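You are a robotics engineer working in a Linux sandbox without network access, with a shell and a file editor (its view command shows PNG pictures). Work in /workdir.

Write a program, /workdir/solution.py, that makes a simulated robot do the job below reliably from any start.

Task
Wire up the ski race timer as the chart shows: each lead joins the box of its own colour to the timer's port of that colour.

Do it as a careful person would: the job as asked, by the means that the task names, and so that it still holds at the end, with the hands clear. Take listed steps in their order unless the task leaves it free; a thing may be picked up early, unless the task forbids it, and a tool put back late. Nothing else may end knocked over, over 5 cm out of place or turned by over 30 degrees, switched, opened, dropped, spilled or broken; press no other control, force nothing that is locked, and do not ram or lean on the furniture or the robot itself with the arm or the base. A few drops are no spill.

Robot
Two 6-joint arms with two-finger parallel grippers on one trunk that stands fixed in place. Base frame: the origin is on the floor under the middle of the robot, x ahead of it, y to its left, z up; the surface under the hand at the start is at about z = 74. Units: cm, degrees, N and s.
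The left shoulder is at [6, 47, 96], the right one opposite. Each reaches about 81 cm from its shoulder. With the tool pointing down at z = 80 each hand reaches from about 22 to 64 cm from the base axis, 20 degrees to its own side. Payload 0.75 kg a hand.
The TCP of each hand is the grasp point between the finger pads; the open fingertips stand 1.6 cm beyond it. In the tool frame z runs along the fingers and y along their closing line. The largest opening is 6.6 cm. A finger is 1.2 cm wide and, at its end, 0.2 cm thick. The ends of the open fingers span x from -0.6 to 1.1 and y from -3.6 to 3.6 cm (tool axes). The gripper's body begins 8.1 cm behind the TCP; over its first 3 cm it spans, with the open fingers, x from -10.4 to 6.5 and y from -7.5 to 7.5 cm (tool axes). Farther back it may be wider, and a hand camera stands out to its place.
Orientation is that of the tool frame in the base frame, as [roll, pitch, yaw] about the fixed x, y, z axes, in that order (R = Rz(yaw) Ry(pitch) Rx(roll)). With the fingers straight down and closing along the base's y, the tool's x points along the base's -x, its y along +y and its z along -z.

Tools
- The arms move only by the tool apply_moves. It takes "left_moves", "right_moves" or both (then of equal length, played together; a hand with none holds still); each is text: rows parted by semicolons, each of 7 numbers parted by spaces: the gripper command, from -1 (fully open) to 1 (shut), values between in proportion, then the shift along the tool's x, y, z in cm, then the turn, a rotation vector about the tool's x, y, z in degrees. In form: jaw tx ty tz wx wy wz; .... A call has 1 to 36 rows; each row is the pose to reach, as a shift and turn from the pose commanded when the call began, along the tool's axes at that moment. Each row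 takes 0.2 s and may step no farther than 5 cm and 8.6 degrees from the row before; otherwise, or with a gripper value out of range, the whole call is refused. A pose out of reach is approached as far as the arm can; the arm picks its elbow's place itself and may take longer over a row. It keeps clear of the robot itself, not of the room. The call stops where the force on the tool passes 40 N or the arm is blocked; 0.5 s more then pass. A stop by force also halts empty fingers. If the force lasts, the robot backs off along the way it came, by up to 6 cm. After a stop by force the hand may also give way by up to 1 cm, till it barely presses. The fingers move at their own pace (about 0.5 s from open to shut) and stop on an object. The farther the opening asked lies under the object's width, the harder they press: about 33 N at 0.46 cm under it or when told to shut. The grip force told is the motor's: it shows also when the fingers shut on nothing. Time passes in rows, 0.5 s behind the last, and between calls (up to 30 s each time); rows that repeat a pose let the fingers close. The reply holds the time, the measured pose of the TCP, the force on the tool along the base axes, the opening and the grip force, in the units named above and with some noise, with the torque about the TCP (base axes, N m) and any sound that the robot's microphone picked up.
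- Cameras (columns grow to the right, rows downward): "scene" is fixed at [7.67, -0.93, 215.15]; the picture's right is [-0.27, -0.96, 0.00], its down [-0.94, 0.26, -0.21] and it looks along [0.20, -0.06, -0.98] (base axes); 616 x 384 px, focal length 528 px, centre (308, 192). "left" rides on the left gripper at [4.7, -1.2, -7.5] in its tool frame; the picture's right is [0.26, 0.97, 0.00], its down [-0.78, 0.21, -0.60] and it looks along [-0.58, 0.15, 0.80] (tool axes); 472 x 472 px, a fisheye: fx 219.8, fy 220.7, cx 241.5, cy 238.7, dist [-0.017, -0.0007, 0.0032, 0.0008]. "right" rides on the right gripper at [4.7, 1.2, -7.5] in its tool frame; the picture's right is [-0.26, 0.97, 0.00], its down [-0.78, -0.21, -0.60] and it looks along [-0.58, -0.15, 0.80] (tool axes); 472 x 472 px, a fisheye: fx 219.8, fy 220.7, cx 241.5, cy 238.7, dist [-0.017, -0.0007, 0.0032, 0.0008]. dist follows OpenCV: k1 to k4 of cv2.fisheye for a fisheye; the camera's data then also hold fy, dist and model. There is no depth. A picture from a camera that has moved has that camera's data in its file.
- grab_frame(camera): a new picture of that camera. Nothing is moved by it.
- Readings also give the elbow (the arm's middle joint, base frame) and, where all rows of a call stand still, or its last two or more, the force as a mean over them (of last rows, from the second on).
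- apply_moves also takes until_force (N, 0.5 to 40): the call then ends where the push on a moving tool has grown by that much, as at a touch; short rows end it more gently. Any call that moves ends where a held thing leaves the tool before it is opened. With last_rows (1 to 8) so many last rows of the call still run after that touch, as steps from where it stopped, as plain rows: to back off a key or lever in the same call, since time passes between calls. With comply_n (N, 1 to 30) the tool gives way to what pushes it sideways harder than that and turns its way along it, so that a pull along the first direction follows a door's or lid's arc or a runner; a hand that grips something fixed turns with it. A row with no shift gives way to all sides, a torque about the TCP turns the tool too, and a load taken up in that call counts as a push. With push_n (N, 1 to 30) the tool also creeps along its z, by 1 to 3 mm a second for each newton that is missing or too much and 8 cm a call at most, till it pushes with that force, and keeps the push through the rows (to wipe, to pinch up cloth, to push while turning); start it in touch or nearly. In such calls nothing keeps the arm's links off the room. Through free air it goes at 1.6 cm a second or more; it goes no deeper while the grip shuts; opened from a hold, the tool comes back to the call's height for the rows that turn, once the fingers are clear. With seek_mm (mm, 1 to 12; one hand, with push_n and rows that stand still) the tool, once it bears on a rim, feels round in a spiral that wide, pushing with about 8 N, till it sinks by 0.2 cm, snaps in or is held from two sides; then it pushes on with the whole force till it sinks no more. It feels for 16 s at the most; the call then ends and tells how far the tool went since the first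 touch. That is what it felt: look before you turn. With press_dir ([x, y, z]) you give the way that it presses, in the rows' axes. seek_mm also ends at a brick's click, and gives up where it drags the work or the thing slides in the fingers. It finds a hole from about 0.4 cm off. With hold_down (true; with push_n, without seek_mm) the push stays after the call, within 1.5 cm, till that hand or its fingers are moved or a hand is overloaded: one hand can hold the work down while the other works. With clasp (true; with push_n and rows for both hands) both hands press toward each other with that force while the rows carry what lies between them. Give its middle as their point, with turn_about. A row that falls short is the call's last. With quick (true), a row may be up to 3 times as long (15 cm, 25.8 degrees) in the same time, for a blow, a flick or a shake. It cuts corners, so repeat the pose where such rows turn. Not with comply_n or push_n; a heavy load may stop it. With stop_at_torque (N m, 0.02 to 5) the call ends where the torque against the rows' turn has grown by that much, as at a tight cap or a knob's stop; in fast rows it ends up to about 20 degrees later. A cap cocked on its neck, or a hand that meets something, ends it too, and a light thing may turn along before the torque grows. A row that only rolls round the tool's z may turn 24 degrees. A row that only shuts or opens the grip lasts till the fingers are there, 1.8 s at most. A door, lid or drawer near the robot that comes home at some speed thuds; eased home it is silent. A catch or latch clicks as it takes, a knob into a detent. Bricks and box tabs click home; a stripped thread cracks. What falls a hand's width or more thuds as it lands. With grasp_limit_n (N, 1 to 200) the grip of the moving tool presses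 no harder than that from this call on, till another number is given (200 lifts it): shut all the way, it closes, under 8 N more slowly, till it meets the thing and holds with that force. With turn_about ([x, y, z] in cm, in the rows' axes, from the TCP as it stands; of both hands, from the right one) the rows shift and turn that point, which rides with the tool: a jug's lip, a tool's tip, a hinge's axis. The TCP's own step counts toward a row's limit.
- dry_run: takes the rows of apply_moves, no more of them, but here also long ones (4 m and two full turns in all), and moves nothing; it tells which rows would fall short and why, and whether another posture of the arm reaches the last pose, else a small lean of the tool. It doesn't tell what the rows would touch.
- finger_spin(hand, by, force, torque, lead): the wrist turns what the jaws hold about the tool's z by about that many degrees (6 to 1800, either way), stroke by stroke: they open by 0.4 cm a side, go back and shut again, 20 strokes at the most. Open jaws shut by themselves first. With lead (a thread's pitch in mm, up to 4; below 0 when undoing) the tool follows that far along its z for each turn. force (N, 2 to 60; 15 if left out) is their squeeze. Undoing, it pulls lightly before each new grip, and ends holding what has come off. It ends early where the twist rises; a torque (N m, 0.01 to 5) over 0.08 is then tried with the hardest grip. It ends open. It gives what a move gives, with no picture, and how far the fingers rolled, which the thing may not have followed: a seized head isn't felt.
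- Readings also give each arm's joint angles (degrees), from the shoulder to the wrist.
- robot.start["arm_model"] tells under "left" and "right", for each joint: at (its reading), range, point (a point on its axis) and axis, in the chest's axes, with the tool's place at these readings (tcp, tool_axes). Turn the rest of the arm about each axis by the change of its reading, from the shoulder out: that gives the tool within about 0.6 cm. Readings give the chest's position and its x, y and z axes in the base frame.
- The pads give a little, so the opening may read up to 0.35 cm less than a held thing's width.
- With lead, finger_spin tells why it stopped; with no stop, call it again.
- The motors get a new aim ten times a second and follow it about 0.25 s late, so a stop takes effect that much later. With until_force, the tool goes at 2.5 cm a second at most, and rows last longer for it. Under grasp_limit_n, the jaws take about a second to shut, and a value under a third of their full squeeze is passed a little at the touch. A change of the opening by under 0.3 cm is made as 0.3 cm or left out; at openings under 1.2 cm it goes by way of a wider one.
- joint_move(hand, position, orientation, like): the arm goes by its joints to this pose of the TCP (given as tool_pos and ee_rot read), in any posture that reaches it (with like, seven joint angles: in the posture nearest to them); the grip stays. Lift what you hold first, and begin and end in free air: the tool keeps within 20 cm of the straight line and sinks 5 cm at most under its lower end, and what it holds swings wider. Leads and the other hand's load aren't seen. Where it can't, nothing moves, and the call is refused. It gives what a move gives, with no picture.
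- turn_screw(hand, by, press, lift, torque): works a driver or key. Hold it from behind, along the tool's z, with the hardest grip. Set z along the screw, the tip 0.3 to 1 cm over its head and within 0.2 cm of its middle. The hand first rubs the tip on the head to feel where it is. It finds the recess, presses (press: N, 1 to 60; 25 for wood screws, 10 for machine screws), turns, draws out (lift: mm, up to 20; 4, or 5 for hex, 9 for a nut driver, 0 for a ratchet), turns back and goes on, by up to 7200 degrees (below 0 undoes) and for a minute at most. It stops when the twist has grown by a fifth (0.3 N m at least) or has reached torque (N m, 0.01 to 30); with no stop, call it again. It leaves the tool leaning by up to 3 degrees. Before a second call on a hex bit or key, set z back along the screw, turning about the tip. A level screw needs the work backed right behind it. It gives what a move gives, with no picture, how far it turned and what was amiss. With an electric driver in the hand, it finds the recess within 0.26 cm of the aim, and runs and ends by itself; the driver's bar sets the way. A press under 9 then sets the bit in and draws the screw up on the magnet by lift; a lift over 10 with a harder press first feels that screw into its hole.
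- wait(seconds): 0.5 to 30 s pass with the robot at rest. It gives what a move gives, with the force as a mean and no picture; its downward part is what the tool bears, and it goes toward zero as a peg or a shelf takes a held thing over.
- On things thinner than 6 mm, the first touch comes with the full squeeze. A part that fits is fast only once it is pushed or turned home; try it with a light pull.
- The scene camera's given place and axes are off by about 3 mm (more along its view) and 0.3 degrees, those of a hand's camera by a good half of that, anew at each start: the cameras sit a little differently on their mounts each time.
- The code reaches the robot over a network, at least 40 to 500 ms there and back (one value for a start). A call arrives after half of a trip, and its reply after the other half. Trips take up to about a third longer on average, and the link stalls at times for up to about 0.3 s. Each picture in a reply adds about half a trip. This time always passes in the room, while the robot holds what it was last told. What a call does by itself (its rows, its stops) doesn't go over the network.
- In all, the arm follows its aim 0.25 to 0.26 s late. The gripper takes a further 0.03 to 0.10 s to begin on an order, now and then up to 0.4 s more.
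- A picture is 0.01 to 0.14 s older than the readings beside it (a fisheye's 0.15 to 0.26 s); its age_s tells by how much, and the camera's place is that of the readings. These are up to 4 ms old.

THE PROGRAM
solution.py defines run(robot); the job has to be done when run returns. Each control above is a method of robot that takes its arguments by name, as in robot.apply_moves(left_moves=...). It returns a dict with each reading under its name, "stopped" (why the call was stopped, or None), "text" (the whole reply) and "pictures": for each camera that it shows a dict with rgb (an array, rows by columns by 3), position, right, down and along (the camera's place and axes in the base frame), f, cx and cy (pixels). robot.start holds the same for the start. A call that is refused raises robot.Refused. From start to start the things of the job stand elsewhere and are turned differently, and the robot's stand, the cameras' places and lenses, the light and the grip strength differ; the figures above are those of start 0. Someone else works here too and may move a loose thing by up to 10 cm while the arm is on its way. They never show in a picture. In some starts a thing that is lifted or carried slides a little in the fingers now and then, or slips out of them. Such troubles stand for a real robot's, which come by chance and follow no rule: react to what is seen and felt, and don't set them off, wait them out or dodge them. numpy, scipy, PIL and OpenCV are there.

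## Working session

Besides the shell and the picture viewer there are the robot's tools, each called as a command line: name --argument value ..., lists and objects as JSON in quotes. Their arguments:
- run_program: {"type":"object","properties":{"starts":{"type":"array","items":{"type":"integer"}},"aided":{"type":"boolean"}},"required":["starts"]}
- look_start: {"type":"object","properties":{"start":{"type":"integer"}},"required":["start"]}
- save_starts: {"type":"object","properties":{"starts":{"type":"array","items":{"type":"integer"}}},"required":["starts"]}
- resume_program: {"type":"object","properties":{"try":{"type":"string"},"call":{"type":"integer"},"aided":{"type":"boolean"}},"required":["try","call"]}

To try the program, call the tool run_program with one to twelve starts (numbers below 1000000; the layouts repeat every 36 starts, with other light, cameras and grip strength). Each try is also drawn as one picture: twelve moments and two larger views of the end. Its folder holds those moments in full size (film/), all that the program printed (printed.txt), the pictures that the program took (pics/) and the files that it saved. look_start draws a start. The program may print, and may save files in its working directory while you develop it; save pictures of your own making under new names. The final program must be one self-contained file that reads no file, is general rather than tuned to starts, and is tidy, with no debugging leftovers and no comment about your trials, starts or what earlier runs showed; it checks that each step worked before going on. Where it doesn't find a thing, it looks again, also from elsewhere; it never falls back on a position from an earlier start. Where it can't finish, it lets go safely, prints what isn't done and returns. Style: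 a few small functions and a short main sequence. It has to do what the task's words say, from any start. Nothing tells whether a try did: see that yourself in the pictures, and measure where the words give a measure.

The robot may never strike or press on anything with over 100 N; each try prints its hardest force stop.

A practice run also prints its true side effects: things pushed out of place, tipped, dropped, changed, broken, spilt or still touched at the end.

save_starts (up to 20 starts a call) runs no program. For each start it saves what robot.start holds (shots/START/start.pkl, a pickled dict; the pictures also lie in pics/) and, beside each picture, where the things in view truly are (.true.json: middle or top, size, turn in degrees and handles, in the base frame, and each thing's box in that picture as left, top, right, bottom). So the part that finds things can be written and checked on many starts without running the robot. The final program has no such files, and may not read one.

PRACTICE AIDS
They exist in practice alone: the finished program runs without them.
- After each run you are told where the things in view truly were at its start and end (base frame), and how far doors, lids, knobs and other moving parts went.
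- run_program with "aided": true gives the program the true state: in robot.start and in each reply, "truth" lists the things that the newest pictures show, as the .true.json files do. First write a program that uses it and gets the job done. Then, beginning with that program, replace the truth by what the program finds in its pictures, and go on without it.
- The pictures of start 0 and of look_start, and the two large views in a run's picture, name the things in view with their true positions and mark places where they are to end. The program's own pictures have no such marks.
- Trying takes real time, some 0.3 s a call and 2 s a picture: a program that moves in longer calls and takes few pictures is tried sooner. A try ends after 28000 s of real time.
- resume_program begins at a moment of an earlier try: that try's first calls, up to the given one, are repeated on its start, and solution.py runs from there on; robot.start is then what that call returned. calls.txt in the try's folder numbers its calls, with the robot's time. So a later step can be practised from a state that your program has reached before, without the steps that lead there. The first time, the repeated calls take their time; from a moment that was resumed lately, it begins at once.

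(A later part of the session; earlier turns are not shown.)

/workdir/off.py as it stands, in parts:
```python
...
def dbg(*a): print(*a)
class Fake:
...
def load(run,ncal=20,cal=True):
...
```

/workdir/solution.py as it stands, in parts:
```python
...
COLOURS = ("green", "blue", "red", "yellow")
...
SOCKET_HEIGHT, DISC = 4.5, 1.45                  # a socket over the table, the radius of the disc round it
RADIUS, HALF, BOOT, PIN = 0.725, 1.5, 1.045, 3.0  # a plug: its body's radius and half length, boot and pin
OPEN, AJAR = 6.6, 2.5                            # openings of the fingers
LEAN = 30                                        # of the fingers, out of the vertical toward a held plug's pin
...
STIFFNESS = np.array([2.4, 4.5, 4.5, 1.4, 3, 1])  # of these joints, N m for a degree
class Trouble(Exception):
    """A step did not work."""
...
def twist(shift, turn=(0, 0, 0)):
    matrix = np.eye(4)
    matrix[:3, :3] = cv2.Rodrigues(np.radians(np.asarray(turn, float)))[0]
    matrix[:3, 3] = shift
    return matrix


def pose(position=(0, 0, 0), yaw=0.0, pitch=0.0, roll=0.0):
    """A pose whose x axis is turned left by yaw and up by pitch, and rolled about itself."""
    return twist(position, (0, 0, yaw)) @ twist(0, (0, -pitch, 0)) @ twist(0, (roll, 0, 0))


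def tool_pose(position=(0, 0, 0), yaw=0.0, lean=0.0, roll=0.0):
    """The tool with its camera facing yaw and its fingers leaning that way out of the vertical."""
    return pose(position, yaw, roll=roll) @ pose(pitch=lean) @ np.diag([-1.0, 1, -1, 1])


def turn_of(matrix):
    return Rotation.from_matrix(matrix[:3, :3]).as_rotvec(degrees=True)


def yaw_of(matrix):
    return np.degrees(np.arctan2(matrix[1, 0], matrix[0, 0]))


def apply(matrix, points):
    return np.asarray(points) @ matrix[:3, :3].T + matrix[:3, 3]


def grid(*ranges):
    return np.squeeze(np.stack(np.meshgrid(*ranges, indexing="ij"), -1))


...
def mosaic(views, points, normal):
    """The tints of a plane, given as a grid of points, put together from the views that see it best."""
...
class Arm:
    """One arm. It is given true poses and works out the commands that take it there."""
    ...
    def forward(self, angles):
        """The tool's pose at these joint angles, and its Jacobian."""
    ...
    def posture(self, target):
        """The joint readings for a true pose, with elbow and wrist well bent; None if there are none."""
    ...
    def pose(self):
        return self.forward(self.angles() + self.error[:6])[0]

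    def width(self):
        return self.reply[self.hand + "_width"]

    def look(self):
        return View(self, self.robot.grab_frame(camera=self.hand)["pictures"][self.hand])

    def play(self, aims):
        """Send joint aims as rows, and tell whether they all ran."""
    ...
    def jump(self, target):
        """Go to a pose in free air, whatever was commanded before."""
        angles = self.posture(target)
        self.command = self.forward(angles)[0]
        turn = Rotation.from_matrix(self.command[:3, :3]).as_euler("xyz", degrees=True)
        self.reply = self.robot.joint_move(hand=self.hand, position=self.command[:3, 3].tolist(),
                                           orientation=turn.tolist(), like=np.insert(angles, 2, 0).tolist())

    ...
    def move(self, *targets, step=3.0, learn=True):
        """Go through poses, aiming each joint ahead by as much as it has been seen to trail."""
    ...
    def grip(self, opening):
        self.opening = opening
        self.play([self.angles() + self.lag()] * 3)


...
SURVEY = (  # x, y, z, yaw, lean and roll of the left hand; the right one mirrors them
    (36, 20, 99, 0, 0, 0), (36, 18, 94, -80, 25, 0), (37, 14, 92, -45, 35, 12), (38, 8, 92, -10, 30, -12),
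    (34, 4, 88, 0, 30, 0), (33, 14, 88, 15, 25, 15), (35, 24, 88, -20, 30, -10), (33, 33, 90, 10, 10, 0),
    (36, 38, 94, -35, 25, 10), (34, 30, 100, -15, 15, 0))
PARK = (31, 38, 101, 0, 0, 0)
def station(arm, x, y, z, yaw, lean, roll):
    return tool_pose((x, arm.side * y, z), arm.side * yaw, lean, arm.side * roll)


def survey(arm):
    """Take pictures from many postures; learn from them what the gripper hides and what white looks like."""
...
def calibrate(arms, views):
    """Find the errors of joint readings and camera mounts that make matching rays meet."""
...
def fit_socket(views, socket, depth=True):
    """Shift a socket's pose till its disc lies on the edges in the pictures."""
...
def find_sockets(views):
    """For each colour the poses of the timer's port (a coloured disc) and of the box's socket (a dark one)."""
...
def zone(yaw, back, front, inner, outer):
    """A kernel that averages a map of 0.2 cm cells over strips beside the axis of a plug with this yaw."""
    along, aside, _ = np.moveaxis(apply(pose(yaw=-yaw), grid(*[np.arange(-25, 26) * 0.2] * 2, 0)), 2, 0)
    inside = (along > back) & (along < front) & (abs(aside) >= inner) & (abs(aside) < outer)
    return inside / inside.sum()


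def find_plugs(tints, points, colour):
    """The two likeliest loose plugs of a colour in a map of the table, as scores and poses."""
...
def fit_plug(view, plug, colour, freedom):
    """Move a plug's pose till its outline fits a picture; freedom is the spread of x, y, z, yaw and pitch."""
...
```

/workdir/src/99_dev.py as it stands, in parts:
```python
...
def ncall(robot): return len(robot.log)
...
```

View /workdir/v/a.png

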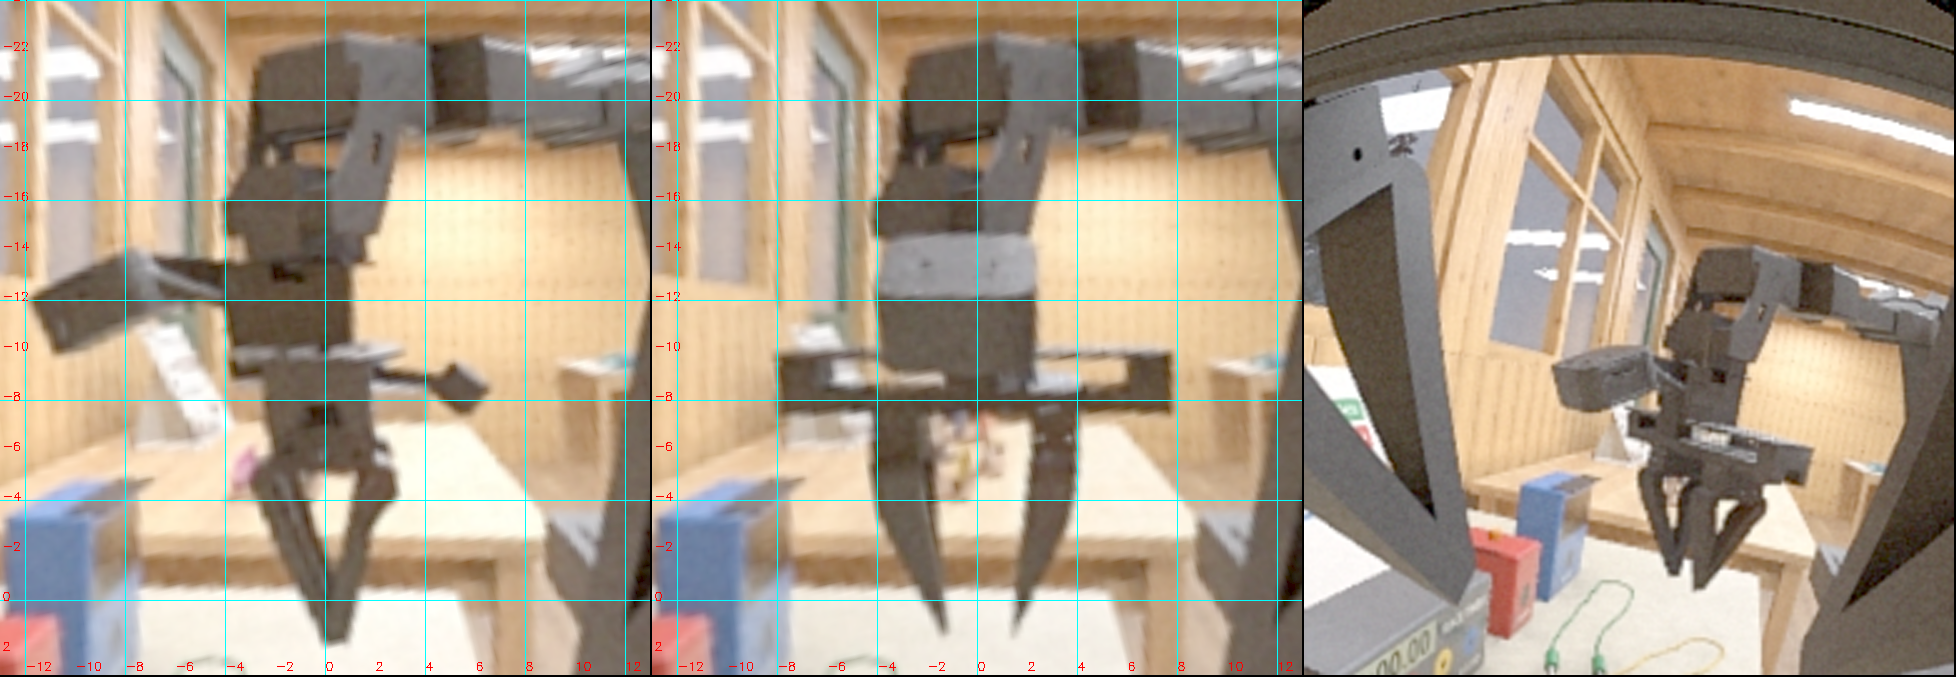

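```bash
cd /workdir && cat > src/60_plan.py <<'E'

# ---------------------------------------------------------------- planning

EDGES = (  # of one side of the gripper with its fingers ajar, in the tool's axes; the first is the fingertip's
    ((-0.5, 1.45, 1.5), (0.95, 1.45, 1.5)), ((-0.5, 1.45, 1.5), (-2.8, 3.7, -4.5)), ((0.95, 1.45, 1.5), (2.8, 3.7, -4.5)),
    ((-3, 7.5, -8), (2.5, 7.5, -8)), ((-3, 0, -8), (-3, 7.5, -8)), ((2.5, 0, -8), (2.5, 7.5, -8)),
    ((-10.4, 2.4, -10), (-3, 2.4, -12)), ((6.5, 2.4, -8.2), (5, 2.4, -7.3)), ((3.5, 3, -10), (3.5, 3, -22)))
GRIPPER = np.concatenate([np.linspace(*edge, 8) * (1, side, 1) for edge in EDGES for side in (1, -1)])
STYLES = sorted(itertools.product((LEAN, 10, -10), (0, 12, -12, 24, -24), (0, 180)), key=lambda s: abs(s[1]))
BEST_STYLE = (LEAN, 0, 0)                        # lean, roll and yaw of the tool on a plug that is to be plugged in


class Bench:
    """The table with its row of boxes, and what has been plugged in so far."""

    def __init__(self, sockets):
        self.sockets, self.done = sockets, []
        self.row = sockets[COLOURS[0], "port"]
        self.height = np.mean([socket[2, 3] for socket in sockets.values()]) - SOCKET_HEIGHT
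        self.front = min(socket[0, 3] for socket in sockets.values())

    def map(self, views, xs, ys):
        """The tints at the height of lying plugs, and the points that they belong to."""
        points = grid(np.arange(*xs, 0.2), np.arange(*ys, 0.2), self.height + RADIUS)
        before_boxes = apply(inv(self.row), points)[..., :1] < -0.7
        return mosaic(views, points, (0, 0, 1)) * before_boxes, points

    def clearance(self, tool):
        """How far the gripper stays from the boxes, from plugs that are in and from the robot's stand."""
        points = apply(tool, GRIPPER)
        height, before = points[:, 2] - self.height, -apply(inv(self.row), points)[:, 0]
        tall = np.any([abs(points[:, 1] - self.sockets[c, "box"][1, 3]) < 8.5 for c in ("green", "yellow", "blue")], axis=0)
        gaps = [np.maximum(before - 2 * tall * (height > 7), height - 11 - 5.5 * tall), np.maximum(points[:, 0] - 18, height - 10)]
        for key in self.done:
            local = apply(inv(self.sockets[key]), points)
            gaps.append(np.maximum(-local[:, 0] - 4, norm(local[:, 1:], axis=1) - RADIUS))
        return np.min(gaps)

    def can_grasp(self, arm, plug, style):
        tool = grasp(plug, style)
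        return self.clearance(tool) > 0.7 and all(arm.posture(raised(tool, by)) is not None for by in (13, 0, 6))


def raised(tool, by):
    return twist((0, 0, by)) @ tool


def grasp(plug, style):
    """The tool's pose round a lying plug, its fingertips on the table."""
    lean, roll, yaw = style
    tool = tool_pose(plug[:3, 3], yaw_of(plug) + yaw, lean, roll)
    too_low = plug[2, 3] - RADIUS - apply(tool, GRIPPER[:16])[:, 2].min()
    return tool @ twist((0, 0, too_low / tool[2, 2]))


HELD = inv(grasp(pose(), BEST_STYLE))            # where a plug is meant to lie in the hand


def offered(socket, held, depth, left=0.0, up=0.0, pitch=0.0):
    """The tool's pose that holds the pin's tip this deep in a socket."""
    return socket @ pose((depth - HALF - PIN, left, up), pitch=pitch) @ inv(held)


STAND_OFF = (-6.5, 0, 2, -12)                    # depth, left, up and pitch from where plug and socket are measured


def rolled(arm, socket):
    """The socket's pose, rolled about its axis so that this arm can work it; None if it cannot."""
    for roll in (0, 8, -8, 16, -16, 24, -24):
        turned = socket @ pose(roll=roll * arm.side)
        postures = [arm.posture(offered(turned, HELD, *place)) for place in ((PIN + 0.5,), (0,), (-3, 0, 1), STAND_OFF)]
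        if all(angles is not None for angles in postures) and np.ptp(postures, axis=0).max() < 75:
            return turned
    return None


def free_spots(bench, tints, points):
    """Poses in which a plug could be laid down, the freest first."""
    clutter, spots = tints[..., :-1].max(2), []
    for yaw in (0, 45, -45, 90, -90):
        cover = cv2.filter2D(clutter, -1, zone(yaw, -2, 2, 0, 2.5) + zone(yaw, -4.5, 4.9, 0, 1.5))
        for point, covered in zip(points[::10, ::10].reshape(-1, 3), cover[::10, ::10].ravel()):
            if 27 < point[0] < bench.front - 8 and abs(point[1]) < 25:
                spots.append((covered + 0.0005 * abs(point[1]), len(spots), pose(point, yaw)))
    return [spot for _, _, spot in sorted(spots)]


def plan(bench, arms, able, plugs, spots):
    """An arm, a plug and a style of grasp; also a spot, if the plug must first be laid there for an able arm."""
    for arm, plug in itertools.product(able, plugs):
        if bench.can_grasp(arm, plug, BEST_STYLE):
            return arm, plug, BEST_STYLE, None
    for style, plug, arm in itertools.product(STYLES, plugs, arms):
        if bench.can_grasp(arm, plug, style):
            for spot in spots:
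                if any(bench.can_grasp(other, spot, BEST_STYLE) for other in able) and bench.can_grasp(arm, spot, style):
                    return arm, plug, style, spot
    raise Trouble("no plug lies where it can be grasped")

E
cat > src/70_act.py <<'E'

# ---------------------------------------------------------------- handling plugs

LOOKOUTS = ((40, 17, 101, 0, 0, 0), (35, 24, 97, -50, 5, 0), (38, 32, 99, 20, 0, 0))


def look_around(arms, bench, attempt):
    """A map of the table, seen by both hands."""
    views = []
    for arm in sorted(arms, key=lambda arm: arm.side * arm.pose()[1, 3]):
        arm.opening = OPEN
        arm.move(station(arm, *LOOKOUTS[attempt % len(LOOKOUTS)]))
        views.append(arm.look())
    return bench.map(views, (19, bench.front + 2), (-55, 55))


def check_held(arm):
    if not 1.0 < arm.width() < 1.6:
        raise Trouble(f"the {arm.hand} hand holds no plug")


def pick(arm, bench, plug, colour, style):
    """Look at a lying plug from close by, grasp it and lift it."""
    arm.move(raised(grasp(plug, style), 13), raised(grasp(plug, style), 6))
    view, (x, y, _) = arm.look(), plug[:3, 3]
    seen = find_plugs(*bench.map([view], (x - 7, x + 7), (y - 7, y + 7)), colour)
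    score, close = min(seen, key=lambda found: norm(found[1][:3, 3] - plug[:3, 3]) - 5 * found[0])
    close, fit = fit_plug(view, close, colour, np.array([0.3, 0.2, 0.1, 4, 2]))
    dbg("  close look", ncall(arm.robot), round(score, 2), round(fit, 2), plug[:3, 3], close[:3, 3], round(yaw_of(plug)), round(yaw_of(close)), "pitch", np.degrees(close[2, 0]).round(1))
    close[2, 3] = plug[2, 3]
    if score < 0.15 or not bench.can_grasp(arm, close, style):
        raise Trouble("the plug is no longer where it was seen")
    tool, arm.opening = grasp(close, style), AJAR
    for height in (3.5, 2.4, 1.7):
        arm.move(raised(tool, height))
        dbg("   descend", height, (inv(close) @ arm.pose())[:3, 3] - (inv(close) @ raised(tool, height))[:3, 3])
    arm.move(raised(tool, -0.3), step=1, learn=False)
    dbg("   down", (inv(close) @ arm.pose())[:3, 3] - (inv(close) @ tool)[:3, 3], arm.reply[arm.hand + "_contact_force"])
    arm.grip(0)
    dbg("   width", arm.width(), ncall(arm.robot))
    check_held(arm)
    arm.move(raised(tool, 7), step=2)
    check_held(arm)


def carry(arm, bench, target):
    """Take a held plug to a pose, in a lane that keeps clear of the boxes and of the robot's stand."""
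    ends = [arm.pose(), target.copy()]
    for end in ends:
        end[0, 3], end[2, 3] = np.clip(end[0, 3], 30, bench.front - 11), bench.height + 9.5
    arm.move(*[end for end in ends if arm.posture(end) is not None], target)
    check_held(arm)


def lay_down(arm, bench, tool):
    carry(arm, bench, raised(tool, 4))
    arm.move(raised(tool, 1.2))
    arm.move(raised(tool, 0.1), step=1, learn=False)
    arm.grip(AJAR)
    arm.move(raised(tool, 13))


def press(arm, socket, force, target=None, sweep=(0, 0, 0)):
    """Push straight into a socket: each soft joint is aimed ahead by just what its share of the force takes."""
    angles = arm.angles() if target is None else arm.posture(target)
    jacobian = arm.forward(angles)[1]
    turn = solve(jacobian, np.r_[socket[:3, 0], 0, 0, 0])
    trail = np.where(turn > 0, arm.trail[1], arm.trail[0]) if force else arm.trail.mean(0)
    aim = angles + trail + force / 100 * socket[:3, 0] @ jacobian[:3] / STIFFNESS
    arm.play([aim + (0, 0, 0, 0, 0, roll) for roll in sweep])
    check_held(arm)


def tip_in(arm, socket, held):
    """Where the pin's tip is: how deep in the socket, how far to its left and above it."""
    return apply(inv(socket) @ arm.pose() @ held, (HALF + PIN, 0, 0))


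def measure(arm, bench, socket, colour):
    """Bring the plug before the socket; find the socket's pose and the plug's pose in the hand in one picture."""
    carry(arm, bench, offered(socket, HELD, *STAND_OFF))
    view = arm.look()
    plug, fit = fit_plug(view, arm.pose() @ HELD, colour, np.array([0.5, 0.15, 0.25, 1.5, 7]))
    held, seen = inv(arm.pose()) @ plug, fit_socket([view], socket, depth=False)
    dbg("  measure", ncall(arm.robot), round(fit, 2), "held", (inv(HELD) @ held)[:3, 3], turn_of(inv(HELD) @ held), "socket", (inv(socket) @ seen)[:3, 3], "q", arm.angles())
    return seen, held


def find_hole(arm, socket, held, spread):
    """Set the tip on the socket a little above its hole, then sweep it from side to side and down till it is in."""
    for depth, up in ((-3.5, 1.2), (-2.2, 0.6), (-1.4, 0.25), (-0.9, 0.1), (-0.5, 0)):
        arm.move(offered(socket, held, depth, 0, spread + up))
        dbg("   near", depth, tip_in(arm, socket, held))
    dbg("   pic", arm.look() and ncall(arm.robot), arm.trail[0], arm.trail[1])
    for depth in (-0.15, 0.2, 0.5):
        arm.move(offered(socket, held, depth, 0, spread), learn=False)
        dbg("   touch", depth, tip_in(arm, socket, held), arm.reply[arm.hand + "_contact_force"])
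        if tip_in(arm, socket, held)[0] < depth - 0.2:
            break
    for up in np.arange(spread, -2.5 * spread, -0.07):
        target = offered(socket, held, tip_in(arm, socket, held)[0], 0, up)
        press(arm, socket, 4, target, 16 * spread * np.array([0, 0.5, 1, 0.5, 0, -0.5, -1, -0.5, 0, 0]))
        dbg("   sweep", ncall(arm.robot), round(up, 2), tip_in(arm, socket, held), arm.reply[arm.hand + "_contact_force"])
        if tip_in(arm, socket, held)[0] > 0.65:
            return True
    return False


def push_home(arm, socket, held):
    """Push harder and harder until the plug snaps in."""
    force = 8
    for _ in range(16):
        before = tip_in(arm, socket, held)[0]
        press(arm, socket, force)
        dbg("   push", ncall(arm.robot), force, tip_in(arm, socket, held), turn_of(inv(socket) @ arm.pose() @ held), arm.reply[arm.hand + "_contact_force"], arm.width(), arm.reply.get("heard"))
        if "snap" in arm.reply["text"]:
            return True
        if tip_in(arm, socket, held)[0] < before + 0.35:
            force = min(force + 4, 36)
    return False


def plug_in(arm, bench, socket, colour):
    for spread in (0.15, 0.25, 0.35):
        seen, held = measure(arm, bench, socket, colour)
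        if find_hole(arm, seen, held, spread):
            home = push_home(arm, seen, held)
            press(arm, seen, 0)
            arm.grip(AJAR)
            back = arm.pose() @ twist((0, 0, -6))
            arm.move(back, raised(back, 9), step=2)
            return home
        arm.move(offered(seen, held, -3, 0, 1))
    raise Trouble("the pin did not find the hole")

E
cat > src/80_main.py <<'E'

# ---------------------------------------------------------------- the job

def connect(arms, bench, colour, kind):
    """Put a loose plug of a colour into the timer's port or the box's socket."""
    sockets = {arm: rolled(arm, bench.sockets[colour, kind]) for arm in arms}
    able = sorted((arm for arm in arms if sockets[arm] is not None), key=lambda arm: abs(sockets[arm][2, 1]))
    failures = 0
    for _ in range(8):
        tints, points = look_around(arms, bench, failures)
        found = find_plugs(tints, points, colour)[:2 - sum(key[0] == colour for key in bench.done)]
        dbg("##", colour, kind, ncall(arms[0].robot), [(round(float(s), 2), p[:2, 3].round(1).tolist(), round(yaw_of(p))) for s, p in found], [(a.hand, round(np.degrees(sockets[a][2, 1]))) for a in able])
        try:
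            arm, plug, style, spot = plan(bench, arms, able, [plug for score, plug in found if score > 0.12], free_spots(bench, tints, points))
            dbg("  plan", arm.hand, plug[:2, 3], style, None if spot is None else (spot[:2, 3], yaw_of(spot)))
            other = arms[1 - arms.index(arm)]
            other.move(station(other, *PARK))
            pick(arm, bench, plug, colour, style)
            if spot is not None:
                lay_down(arm, bench, grasp(spot, style))
            else:
                if plug_in(arm, bench, sockets[arm], colour):
                    bench.done.append((colour, kind))
                return
        except Trouble as trouble:
            dbg("  TROUBLE", trouble, ncall(arms[0].robot))
            failures += 1
            for arm in arms:
                arm.grip(AJAR)
                arm.move(raised(arm.pose(), max(0, 90 - arm.pose()[2, 3])))


def run(robot):
    arms = [Arm(robot, "left"), Arm(robot, "right")]
    for arm in arms:
        arm.jump(station(arm, *PARK))
    views = survey(arms[0]) + survey(arms[1])
    quality = calibrate(arms, views)
    bench = Bench(find_sockets(views))
    dbg("cal", quality, arms[0].error, arms[1].error, "height", bench.height, {k: s[:3, 3].round(2).tolist() for k, s in bench.sockets.items()})
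    table = bench.map(views, (19, bench.front + 2), (-55, 55))
    for colour in sorted(COLOURS, key=lambda colour: -max(plug[0, 3] for _, plug in find_plugs(*table, colour))):
        for kind in ("port", "box"):
            connect(arms, bench, colour, kind)
    for arm in arms:
        arm.move(station(arm, *PARK))
    print("done", len(bench.done))
E
cat > build.sh <<'E'
#!/bin/bash
# build.sh [replay-run call] : development build;  build.sh final : the final program
cd /workdir
if [ "$1" = final ]; then cat src/[1-8]*.py | grep -v '^ *dbg(' > solution.py; python3 -c "import solution"; exit; fi
{ cat src/[1-8]*.py $EXTRA; if [ -n "$1" ]; then echo "_REPLAY=('$(ls -d /workdir/runs/$1*)',$2)"; else echo "_REPLAY=None"; fi; cat src/99_dev.py; } > solution.py
python3 -c "import solution"
E
./build.sh; cat > u4.py <<'E'
from off import *
import json
st=pickle.load(open('shots/2/start.pkl','rb'));rob=Fake(st);arms=[Arm(rob,'left'),Arm(rob,'right')]
print(HELD, (tool_pose(lean=30)@HELD)[:3,3])
for p in SURVEY+LOOKOUTS+(PARK,): print(p,arms[0].posture(station(arms[0],*p)))
for x in (42,43,46,50,53,56,58):
    print(x,end=': ')
    for y in range(-12,51,3):
        s=rolled(arms[0],pose((x,y,78.7)));print(f"{'--' if s is None else round(np.degrees(np.arcsin(s[2,1]))):>4}",end='')
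    print()
print('    ',''.join(f'{y:>4}' for y in range(-12,51,3)))
E
python3 u4.py
```

```text
[[-0.87 -0.   -0.5  -0.  ]
 [ 0.    1.    0.    0.  ]
 [ 0.5  -0.   -0.87  1.21]
 [ 0.    0.    0.    1.  ]] [ 0.61  0.   -1.05]
(36, 20, 99, 0, 0, 0) [41.98  9.65 91.13  0.03 79.25 41.93]
(36, 18, 94, -80, 25, 0) [ 35.96   4.67 111.67  23.4   47.61 -57.55]
(37, 14, 92, -45, 35, 12) [ 53.11   6.84 117.84 -35.47  25.47  32.57]
(38, 8, 92, -10, 30, -12) [ 55.94  16.55 101.57 -24.07  34.93  65.68]
(34, 4, 88, 0, 30, 0) [ 67.26  29.63  87.83 -34.11  55.19  85.28]
(33, 14, 88, 15, 25, 15) [ 63.19  25.89  93.89 -29.01  71.9   86.86]
(35, 24, 88, -20, 30, -10) None
(33, 33, 90, 10, 10, 0) [ 31.76  -5.82 129.84  -8.79  48.86  47.09]
(36, 38, 94, -35, 25, 10) [ 17.58 -18.6  137.51  -2.43  34.38 -18.01]
(34, 30, 100, -15, 15, 0) [ 34.25 -13.59 117.62  -5.53  61.93  21.2 ]
(40, 17, 101, 0, 0, 0) [41.42 18.98 73.82  0.03 87.23 41.37]
(35, 24, 97, -50, 5, 0) [ 37.86   1.41 105.95   1.13  67.8  -12.57]
(38, 32, 99, 20, 0, 0) [ 25.11   0.41 103.06   0.04  76.56  45.06]
(31, 38, 101, 0, 0, 0) [ 19.8  -16.7  117.22   0.02  79.52  19.75]
42:  -24 -16   0   0   0   0   0   0   0   0   0   0   0   0   0   0   8   8   8  16  16
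43:  -24 -16  -8   0   0   0   0   0   0   0   0   0   0   0   0   0   8   8   8  16  16
46:   -- -16  -8   0   0   0   0   0   0   0   0   0   0   0   0   8   8   8   8  16  16
50:   -- -24 -16  -8   0   0   0   0   0   0   0   0   0   0   0   8   8   8   8  16  16
53:   --  -- -24 -16  -8   0   0   0   0   0   0   0   0   0   0   0   8   8   8  16  16
56:   --  --  -- -24 -16   0   0   0   0   0   0   0   0   0   0   0   8   8   8  16  16
58:   --  --  --  -- -16  -8   0   0   0   0   0   0   0   0   0   0   8   8   8  16  16
      -12  -9  -6  -3   0   3   6   9  12  15  18  21  24  27  30  33  36  39  42  45  48
```

```bash
cd /workdir && sed -i 's/(35, 24, 88, -20, 30, -10)/(35, 24, 88, -20, 22, -10)/' src/40_cal.py && ./build.sh && python3 u4.py | sed -n 11,11p
```

```text
(35, 24, 88, -20, 22, -10) [ 37.06   0.64 130.39   5.98  25.19  14.08]
```

run_program --starts '[2]'

```text
start 2: the program ran to its end; ended at 1798 s after 929 calls; force stops 10, the hardest at 40 N; side effects: none; picture: runs/019_start2/film.png
truly, at the start (base frame, cm): green lead middle [42.6, -25.6, 74.4]; green jack plug middle [37.0, -10.2, 74.7], turned 16.0 degrees; green jack plug middle [41.6, -8.8, 74.7], turned 17.0 degrees; red lead middle [38.2, 18.3, 74.3]; red jack plug middle [36.2, 1.4, 74.7], turned -178.0 degrees; red jack plug middle [41.0, 1.6, 74.7], turned 2.0 degrees; yellow lead middle [40.9, -36.5, 74.3]; yellow jack plug middle [38.2, -19.7, 74.7], turned -179.0 degrees; yellow jack plug middle [43.0, -19.6, 74.7], turned -179.0 degrees; blue lead middle [31.2, 24.3, 74.3]; blue jack plug middle [25.9, 8.2, 74.7], turned -11.0 degrees; blue jack plug middle [30.6, 7.3, 74.7], turned -11.0 degrees
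truly, at the end (base frame, cm): green lead middle [39.4, -4.8, 76.5]; green jack plug middle [48.5, 7.8, 78.5], turned 90.0 degrees; green jack plug middle [37.1, 4.3, 74.8], turned -2.0 degrees; red lead middle [40.0, 14.4, 74.8]; red jack plug middle [48.5, 2.6, 78.5], turned -91.0 degrees; red jack plug middle [44.3, 0.3, 74.8], turned -8.0 degrees; yellow lead middle [34.6, -8.5, 74.7]; yellow jack plug middle [48.5, -2.6, 78.5], turned 88.0 degrees; yellow jack plug middle [35.2, 5.5, 74.8], turned -9.0 degrees; blue lead middle [43.9, -24.9, 77.8]; blue jack plug middle [48.5, -7.8, 78.5], turned 91.0 degrees
done 4
```

```bash
cd /workdir && head -120 runs/019_start2/dbg.txt | cut -c1-230
```

```text
cal 0.6536784741144415 [-0.85 -0.39  0.02  0.86  1.33  0.62  0.01  0.09 -0.15 -0.03  0.08  0.05] [ 1.51 -0.3  -0.17 -2.67 -1.11 -2.01  0.14 -0.15  0.21 -0.06  0.   -0.04] height 74.33933369723033 {('green', 'port'): [49.05, 8.05, 
## yellow port 48 [(0.49, [38.6, -20.6], 90), (0.43, [43.4, -20.4], 90)] [('right', 0), ('left', -8)]
  plan right [ 38.6 -20.6] (30, 0, 0) None
  close look 51 0.67 0.64 [ 38.6  -20.6   75.06] [ 38.55 -20.45  75.05] 90 92 pitch 0.8
   descend 3.5 [-0.12  0.2  -0.04]
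   descend 2.4 [ 0.01  0.15 -0.18]
   descend 1.7 [-0.09  0.24 -0.13]
   down [-0.07  0.2   0.06] [-14.9, -11.2, 19.4]
   width 1.36 56
  measure 59 0.49 held [-0.    0.07 -0.03] [-0.   -1.33 -0.12] socket [0.   0.02 0.01] q [ 58.61  42.16  75.08 -15.83  56.94  71.08]
   near -3.5 [-3.68 -0.18  1.07]
   near -2.2 [-2.33 -0.47  0.26]
   near -1.4 [-1.43 -0.18  0.13]
   near -0.9 [-0.91  0.13  0.25]
   near -0.5 [-0.45  0.03  0.18]
   pic 65 [-0.16 -2.09 -0.59 -0.24  0.08  0.25] [ 0.21 -0.37 -0.32 -0.2  -0.1   0.04]
   touch -0.15 [-0.19  0.07  0.12] [-7.0, -9.2, 1.5]
   touch 0.2 [0.1  0.01 0.02] [-7.7, -10.4, 2.1]
   touch 0.5 [0.15 0.08 0.03] [-10.4, -11.5, 3.8]
   sweep 69 0.15 [0.67 0.01 0.13] [-2.2, -0.4, 0.3]
   push 70 8 [0.98 0.02 0.17] [ 0.18 -0.69  0.73] [-8.8, -2.8, 2.0] 1.36 None
   push 71 12 [1.26 0.05 0.16] [ 0.44 -0.71  0.56] [-13.7, -3.2, 0.7] 1.34 None
   push 72 16 [1.61 0.04 0.18] [ 0.77 -1.02  0.66] [-16.3, -1.8, -0.8] 1.34 None
   push 73 20 [1.75 0.06 0.21] [ 1.22 -0.95  0.39] [-22.7, -1.9, -0.3] 1.34 None
   push 74 24 [1.88 0.13 0.19] [ 1.48 -0.97  0.33] [-29.7, -8.2, -1.6] 1.34 None
   push 75 28 [2.   0.13 0.18] [ 1.66 -0.98  0.02] [-31.9, -8.9, 0.1] 1.34 None
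   push 76 32 [2.21 0.14 0.21] [ 1.92 -1.2  -0.23] [-31.7, -7.0, -1.5] 1.34 None
   push 77 36 [2.73 0.16 0.29] [ 1.85 -1.99 -0.01] [-27.1, -1.2, -3.4] 1.34 None
  call 78 apply_moves stopped: stopped in row 3 (right hand): the force on the tool passed its limit at 40 N (the readings are from after the stop); the commanded pose is now the measured one
   push 78 36 [3.02 0.05 0.26] [ 1.66 -2.19 -0.21] [-3.9, -6.4, -0.5] 1.34 snap
## yellow box 85 [(0.47, [39.6, -16.2], 10)] [('left', 0)]
  plan right [ 39.6 -16.2] (30, 0, 0) (array([35.,  3.]), np.float64(45.0))
  close look 88 0.72 0.59 [ 39.6  -16.2   75.06] [ 39.69 -16.15  75.1 ] 10 15 pitch 1.1
   descend 3.5 [0.38 0.18 0.64]
   descend 2.4 [0.21 0.02 0.09]
   descend 1.7 [-0.13 -0.08 -0.11]
   down [-0.02 -0.05  0.06] [-6.0, -4.2, 9.8]
   width 1.36 93
## yellow box 103 [(0.45, [20.2, -7.0], 110)] [('left', 0)]
  plan right [20.2 -7. ] (30, 24, 0) (array([39., 13.]), np.float64(0.0))
  close look 106 0.28 0.17 [20.2  -7.   75.06] [20.82 -8.49 75.03] 110 -59 pitch 1.0
  TROUBLE the plug is no longer where it was seen 106
## yellow box 114 [(0.23, [41.6, -1.0], 60)] [('left', 0)]
  plan right [41.6 -1. ] (30, 0, 0) (array([33., -1.]), np.float64(-45.0))
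  close look 117 0.39 0.23 [41.6  -1.   75.06] [43.61 -0.97 75.07] 60 3 pitch 0.1
   descend 3.5 [-0.13  0.08  0.17]
   descend 2.4 [0.15 0.42 0.86]
   descend 1.7 [-0.03  0.18  0.42]
   down [0.11 0.21 0.36] [-6.1, -8.2, 7.9]
   width 0.2 122
  TROUBLE the right hand holds no plug 122
## yellow box 130 [(0.25, [39.2, -3.4], -130)] [('left', 0)]
  plan right [39.2 -3.4] (30, 0, 180) (array([29., -1.]), np.float64(-90.0))
  close look 133 0.31 0.24 [39.2  -3.4  75.06] [39.57 -3.18 75.04] -130 -137 pitch -0.6
   descend 3.5 [0.01 0.05 0.05]
   descend 2.4 [ 0.05 -0.01  0.21]
   descend 1.7 [ 0.14 -0.01  0.05]
   down [-0.12 -0.08  0.15] [-4.3, -6.5, 7.3]
   width 0.19 138
  TROUBLE the right hand holds no plug 138
## yellow box 146 [(0.44, [36.2, 3.8], 90)] [('left', 0)]
  plan right [36.2  3.8] (30, 0, 0) (array([31.,  1.]), np.float64(45.0))
  close look 149 0.54 0.51 [36.2   3.8  75.06] [36.15  3.86 75.04] 90 87 pitch -0.2
   descend 3.5 [-0.02 -0.1   0.05]
   descend 2.4 [-0.01  0.14 -0.06]
   descend 1.7 [-0.01  0.1   0.02]
   down [-0.04  0.05  0.07] [-6.7, -10.2, 8.3]
   width 1.33 154
## yellow box 164 [(0.5, [20.8, -6.0], 70)] [('left', 0)]
  plan left [20.8 -6. ] (30, -24, 180) (array([35.,  9.]), np.float64(90.0))
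  close look 167 0.2 0.21 [20.8  -6.   75.06] [23.79 -4.75 75.04] 70 30 pitch 0.4
  TROUBLE the plug is no longer where it was seen 167
## yellow box 175 [(0.26, [21.0, -11.2], -70)] [('left', 0)]
  plan right [ 21.  -11.2] (30, 24, 180) (array([35., -1.]), np.float64(-90.0))
  close look 178 0.3 0.18 [ 21.   -11.2   75.06] [ 20.94 -11.83  75.04] -70 -60 pitch 0.1
   descend 3.5 [-0.04 -0.21  0.04]
   descend 2.4 [-0.3   0.05  0.09]
   descend 1.7 [-0.34 -0.15  0.14]
   down [-0.37 -0.31  0.18] [-4.7, -7.9, 10.4]
   width 0.0 183
  TROUBLE the right hand holds no plug 183
## yellow box 191 [(0.2, [29.2, -12.8], -110)] [('left', 0)]
  plan left [ 29.2 -12.8] (30, 0, 0) None
  close look 194 0.28 0.3 [ 29.2  -12.8   75.06] [ 28.56 -12.01  75.01] -110 -129 pitch -0.1
  TROUBLE the plug is no longer where it was seen 194
## green port 202 [(0.28, [38.2, 1.2], 150), (0.27, [45.2, -9.8], -50)] [('left', 0), ('right', 23)]
  plan left [38.2  1.2] (30, 0, 180) (array([35.,  7.]), np.float64(90.0))
  close look 205 0.39 0.23 [38.2   1.2  75.06] [38.3   1.17 75.05] 150 148 pitch -0.3
   descend 3.5 [0.21 0.26 0.05]
   descend 2.4 [ 0.69 -0.23 -0.44]
   descend 1.7 [ 0.84 -0.4  -0.65]
   down [ 1.05 -0.28 -0.02] [-7.3, 11.8, 18.3]
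   width 1.36 210
## green port 220 [(0.3, [46.2, -10.2], -50), (0.29, [34.8, 6.8], 110)] [('left', 0), ('right', 23)]
  plan right [34.8  6.8] (30, 0, 0) None
  close look 223 0.46 0.42 [34.8   6.8  75.06] [34.54  6.74 75.03] 110 112 pitch 0.4
   descend 3.5 [ 0.1   0.12 -0.04]
   descend 2.4 [0.15 0.13 0.03]
   descend 1.7 [0.15 0.12 0.01]
   down [0.18 0.05 0.05] [-6.0, -10.7, 5.8]
   width 1.33 228
  measure 231 0.31 held [-0.01 -0.   -0.25] [-0.01  3.18  0.4 ] socket [ 0.    0.04 -0.02] q [59.52 45.96 71.71 -5.54 35.05 71.38]
   near -3.5 [-3.81 -0.06  1.14]
   near -2.2 [-2.82  0.13  0.5 ]
   near -1.4 [-1.56  0.08  0.3 ]
   near -0.9 [-0.84  0.15  0.17]
   near -0.5 [-0.62 -0.09  0.11]
   pic 237 [-0.04 -1.14  0.04 -0.39 -0.77  1.18] [ 0.15  1.45  0.26 -0.77 -0.49  0.67]
   touch -0.15 [-0.32 -0.12  0.01] [-5.7, -10.3, 1.7]
   touch 0.2 [ 0.03 -0.07  0.07] [-5.5, -10.8, 3.5]
   touch 0.5 [0.26 0.04 0.06] [-7.5, -11.6, 2.3]
   sweep 241 0.15 [0.66 0.02 0.15] [1.2, 8.0, 1.0]
   push 242 8 [0.96 0.01 0.21] [ 0.67 -0.65  0.1 ] [-8.9, -2.6, 1.8] 1.33 None
   push 243 12 [1.17 0.01 0.24] [ 0.95 -0.99  0.04] [-11.6, -1.3, 2.1] 1.33 None
   push 244 16 [1.45 0.05 0.26] [ 1.3  -1.31  0.12] [-17.0, -2.0, 1.5] 1.34 None
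   push 245 20 [1.64 0.04 0.28] [ 1.76 -1.45 -0.09] [-21.7, -4.8, 0.7] 1.34 None
   push 246 24 [1.9  0.06 0.25] [ 1.8  -1.6  -0.09] [-27.1, -8.8, 0.1] 1.34 None
   push 247 28 [2.04 0.09 0.24] [ 1.94 -1.82 -0.21] [-27.3, -7.9, 1.3] 1.33 None
   push 248 32 [2.41 0.12 0.26] [ 2.08 -2.18 -0.11] [-27.3, -6.6, -1.4] 1.33 None
   push 249 32 [2.92 0.1  0.31] [ 2.22 -2.64 -0.2 ] [-23.7, -3.5, -2.6] 1.33 None
```

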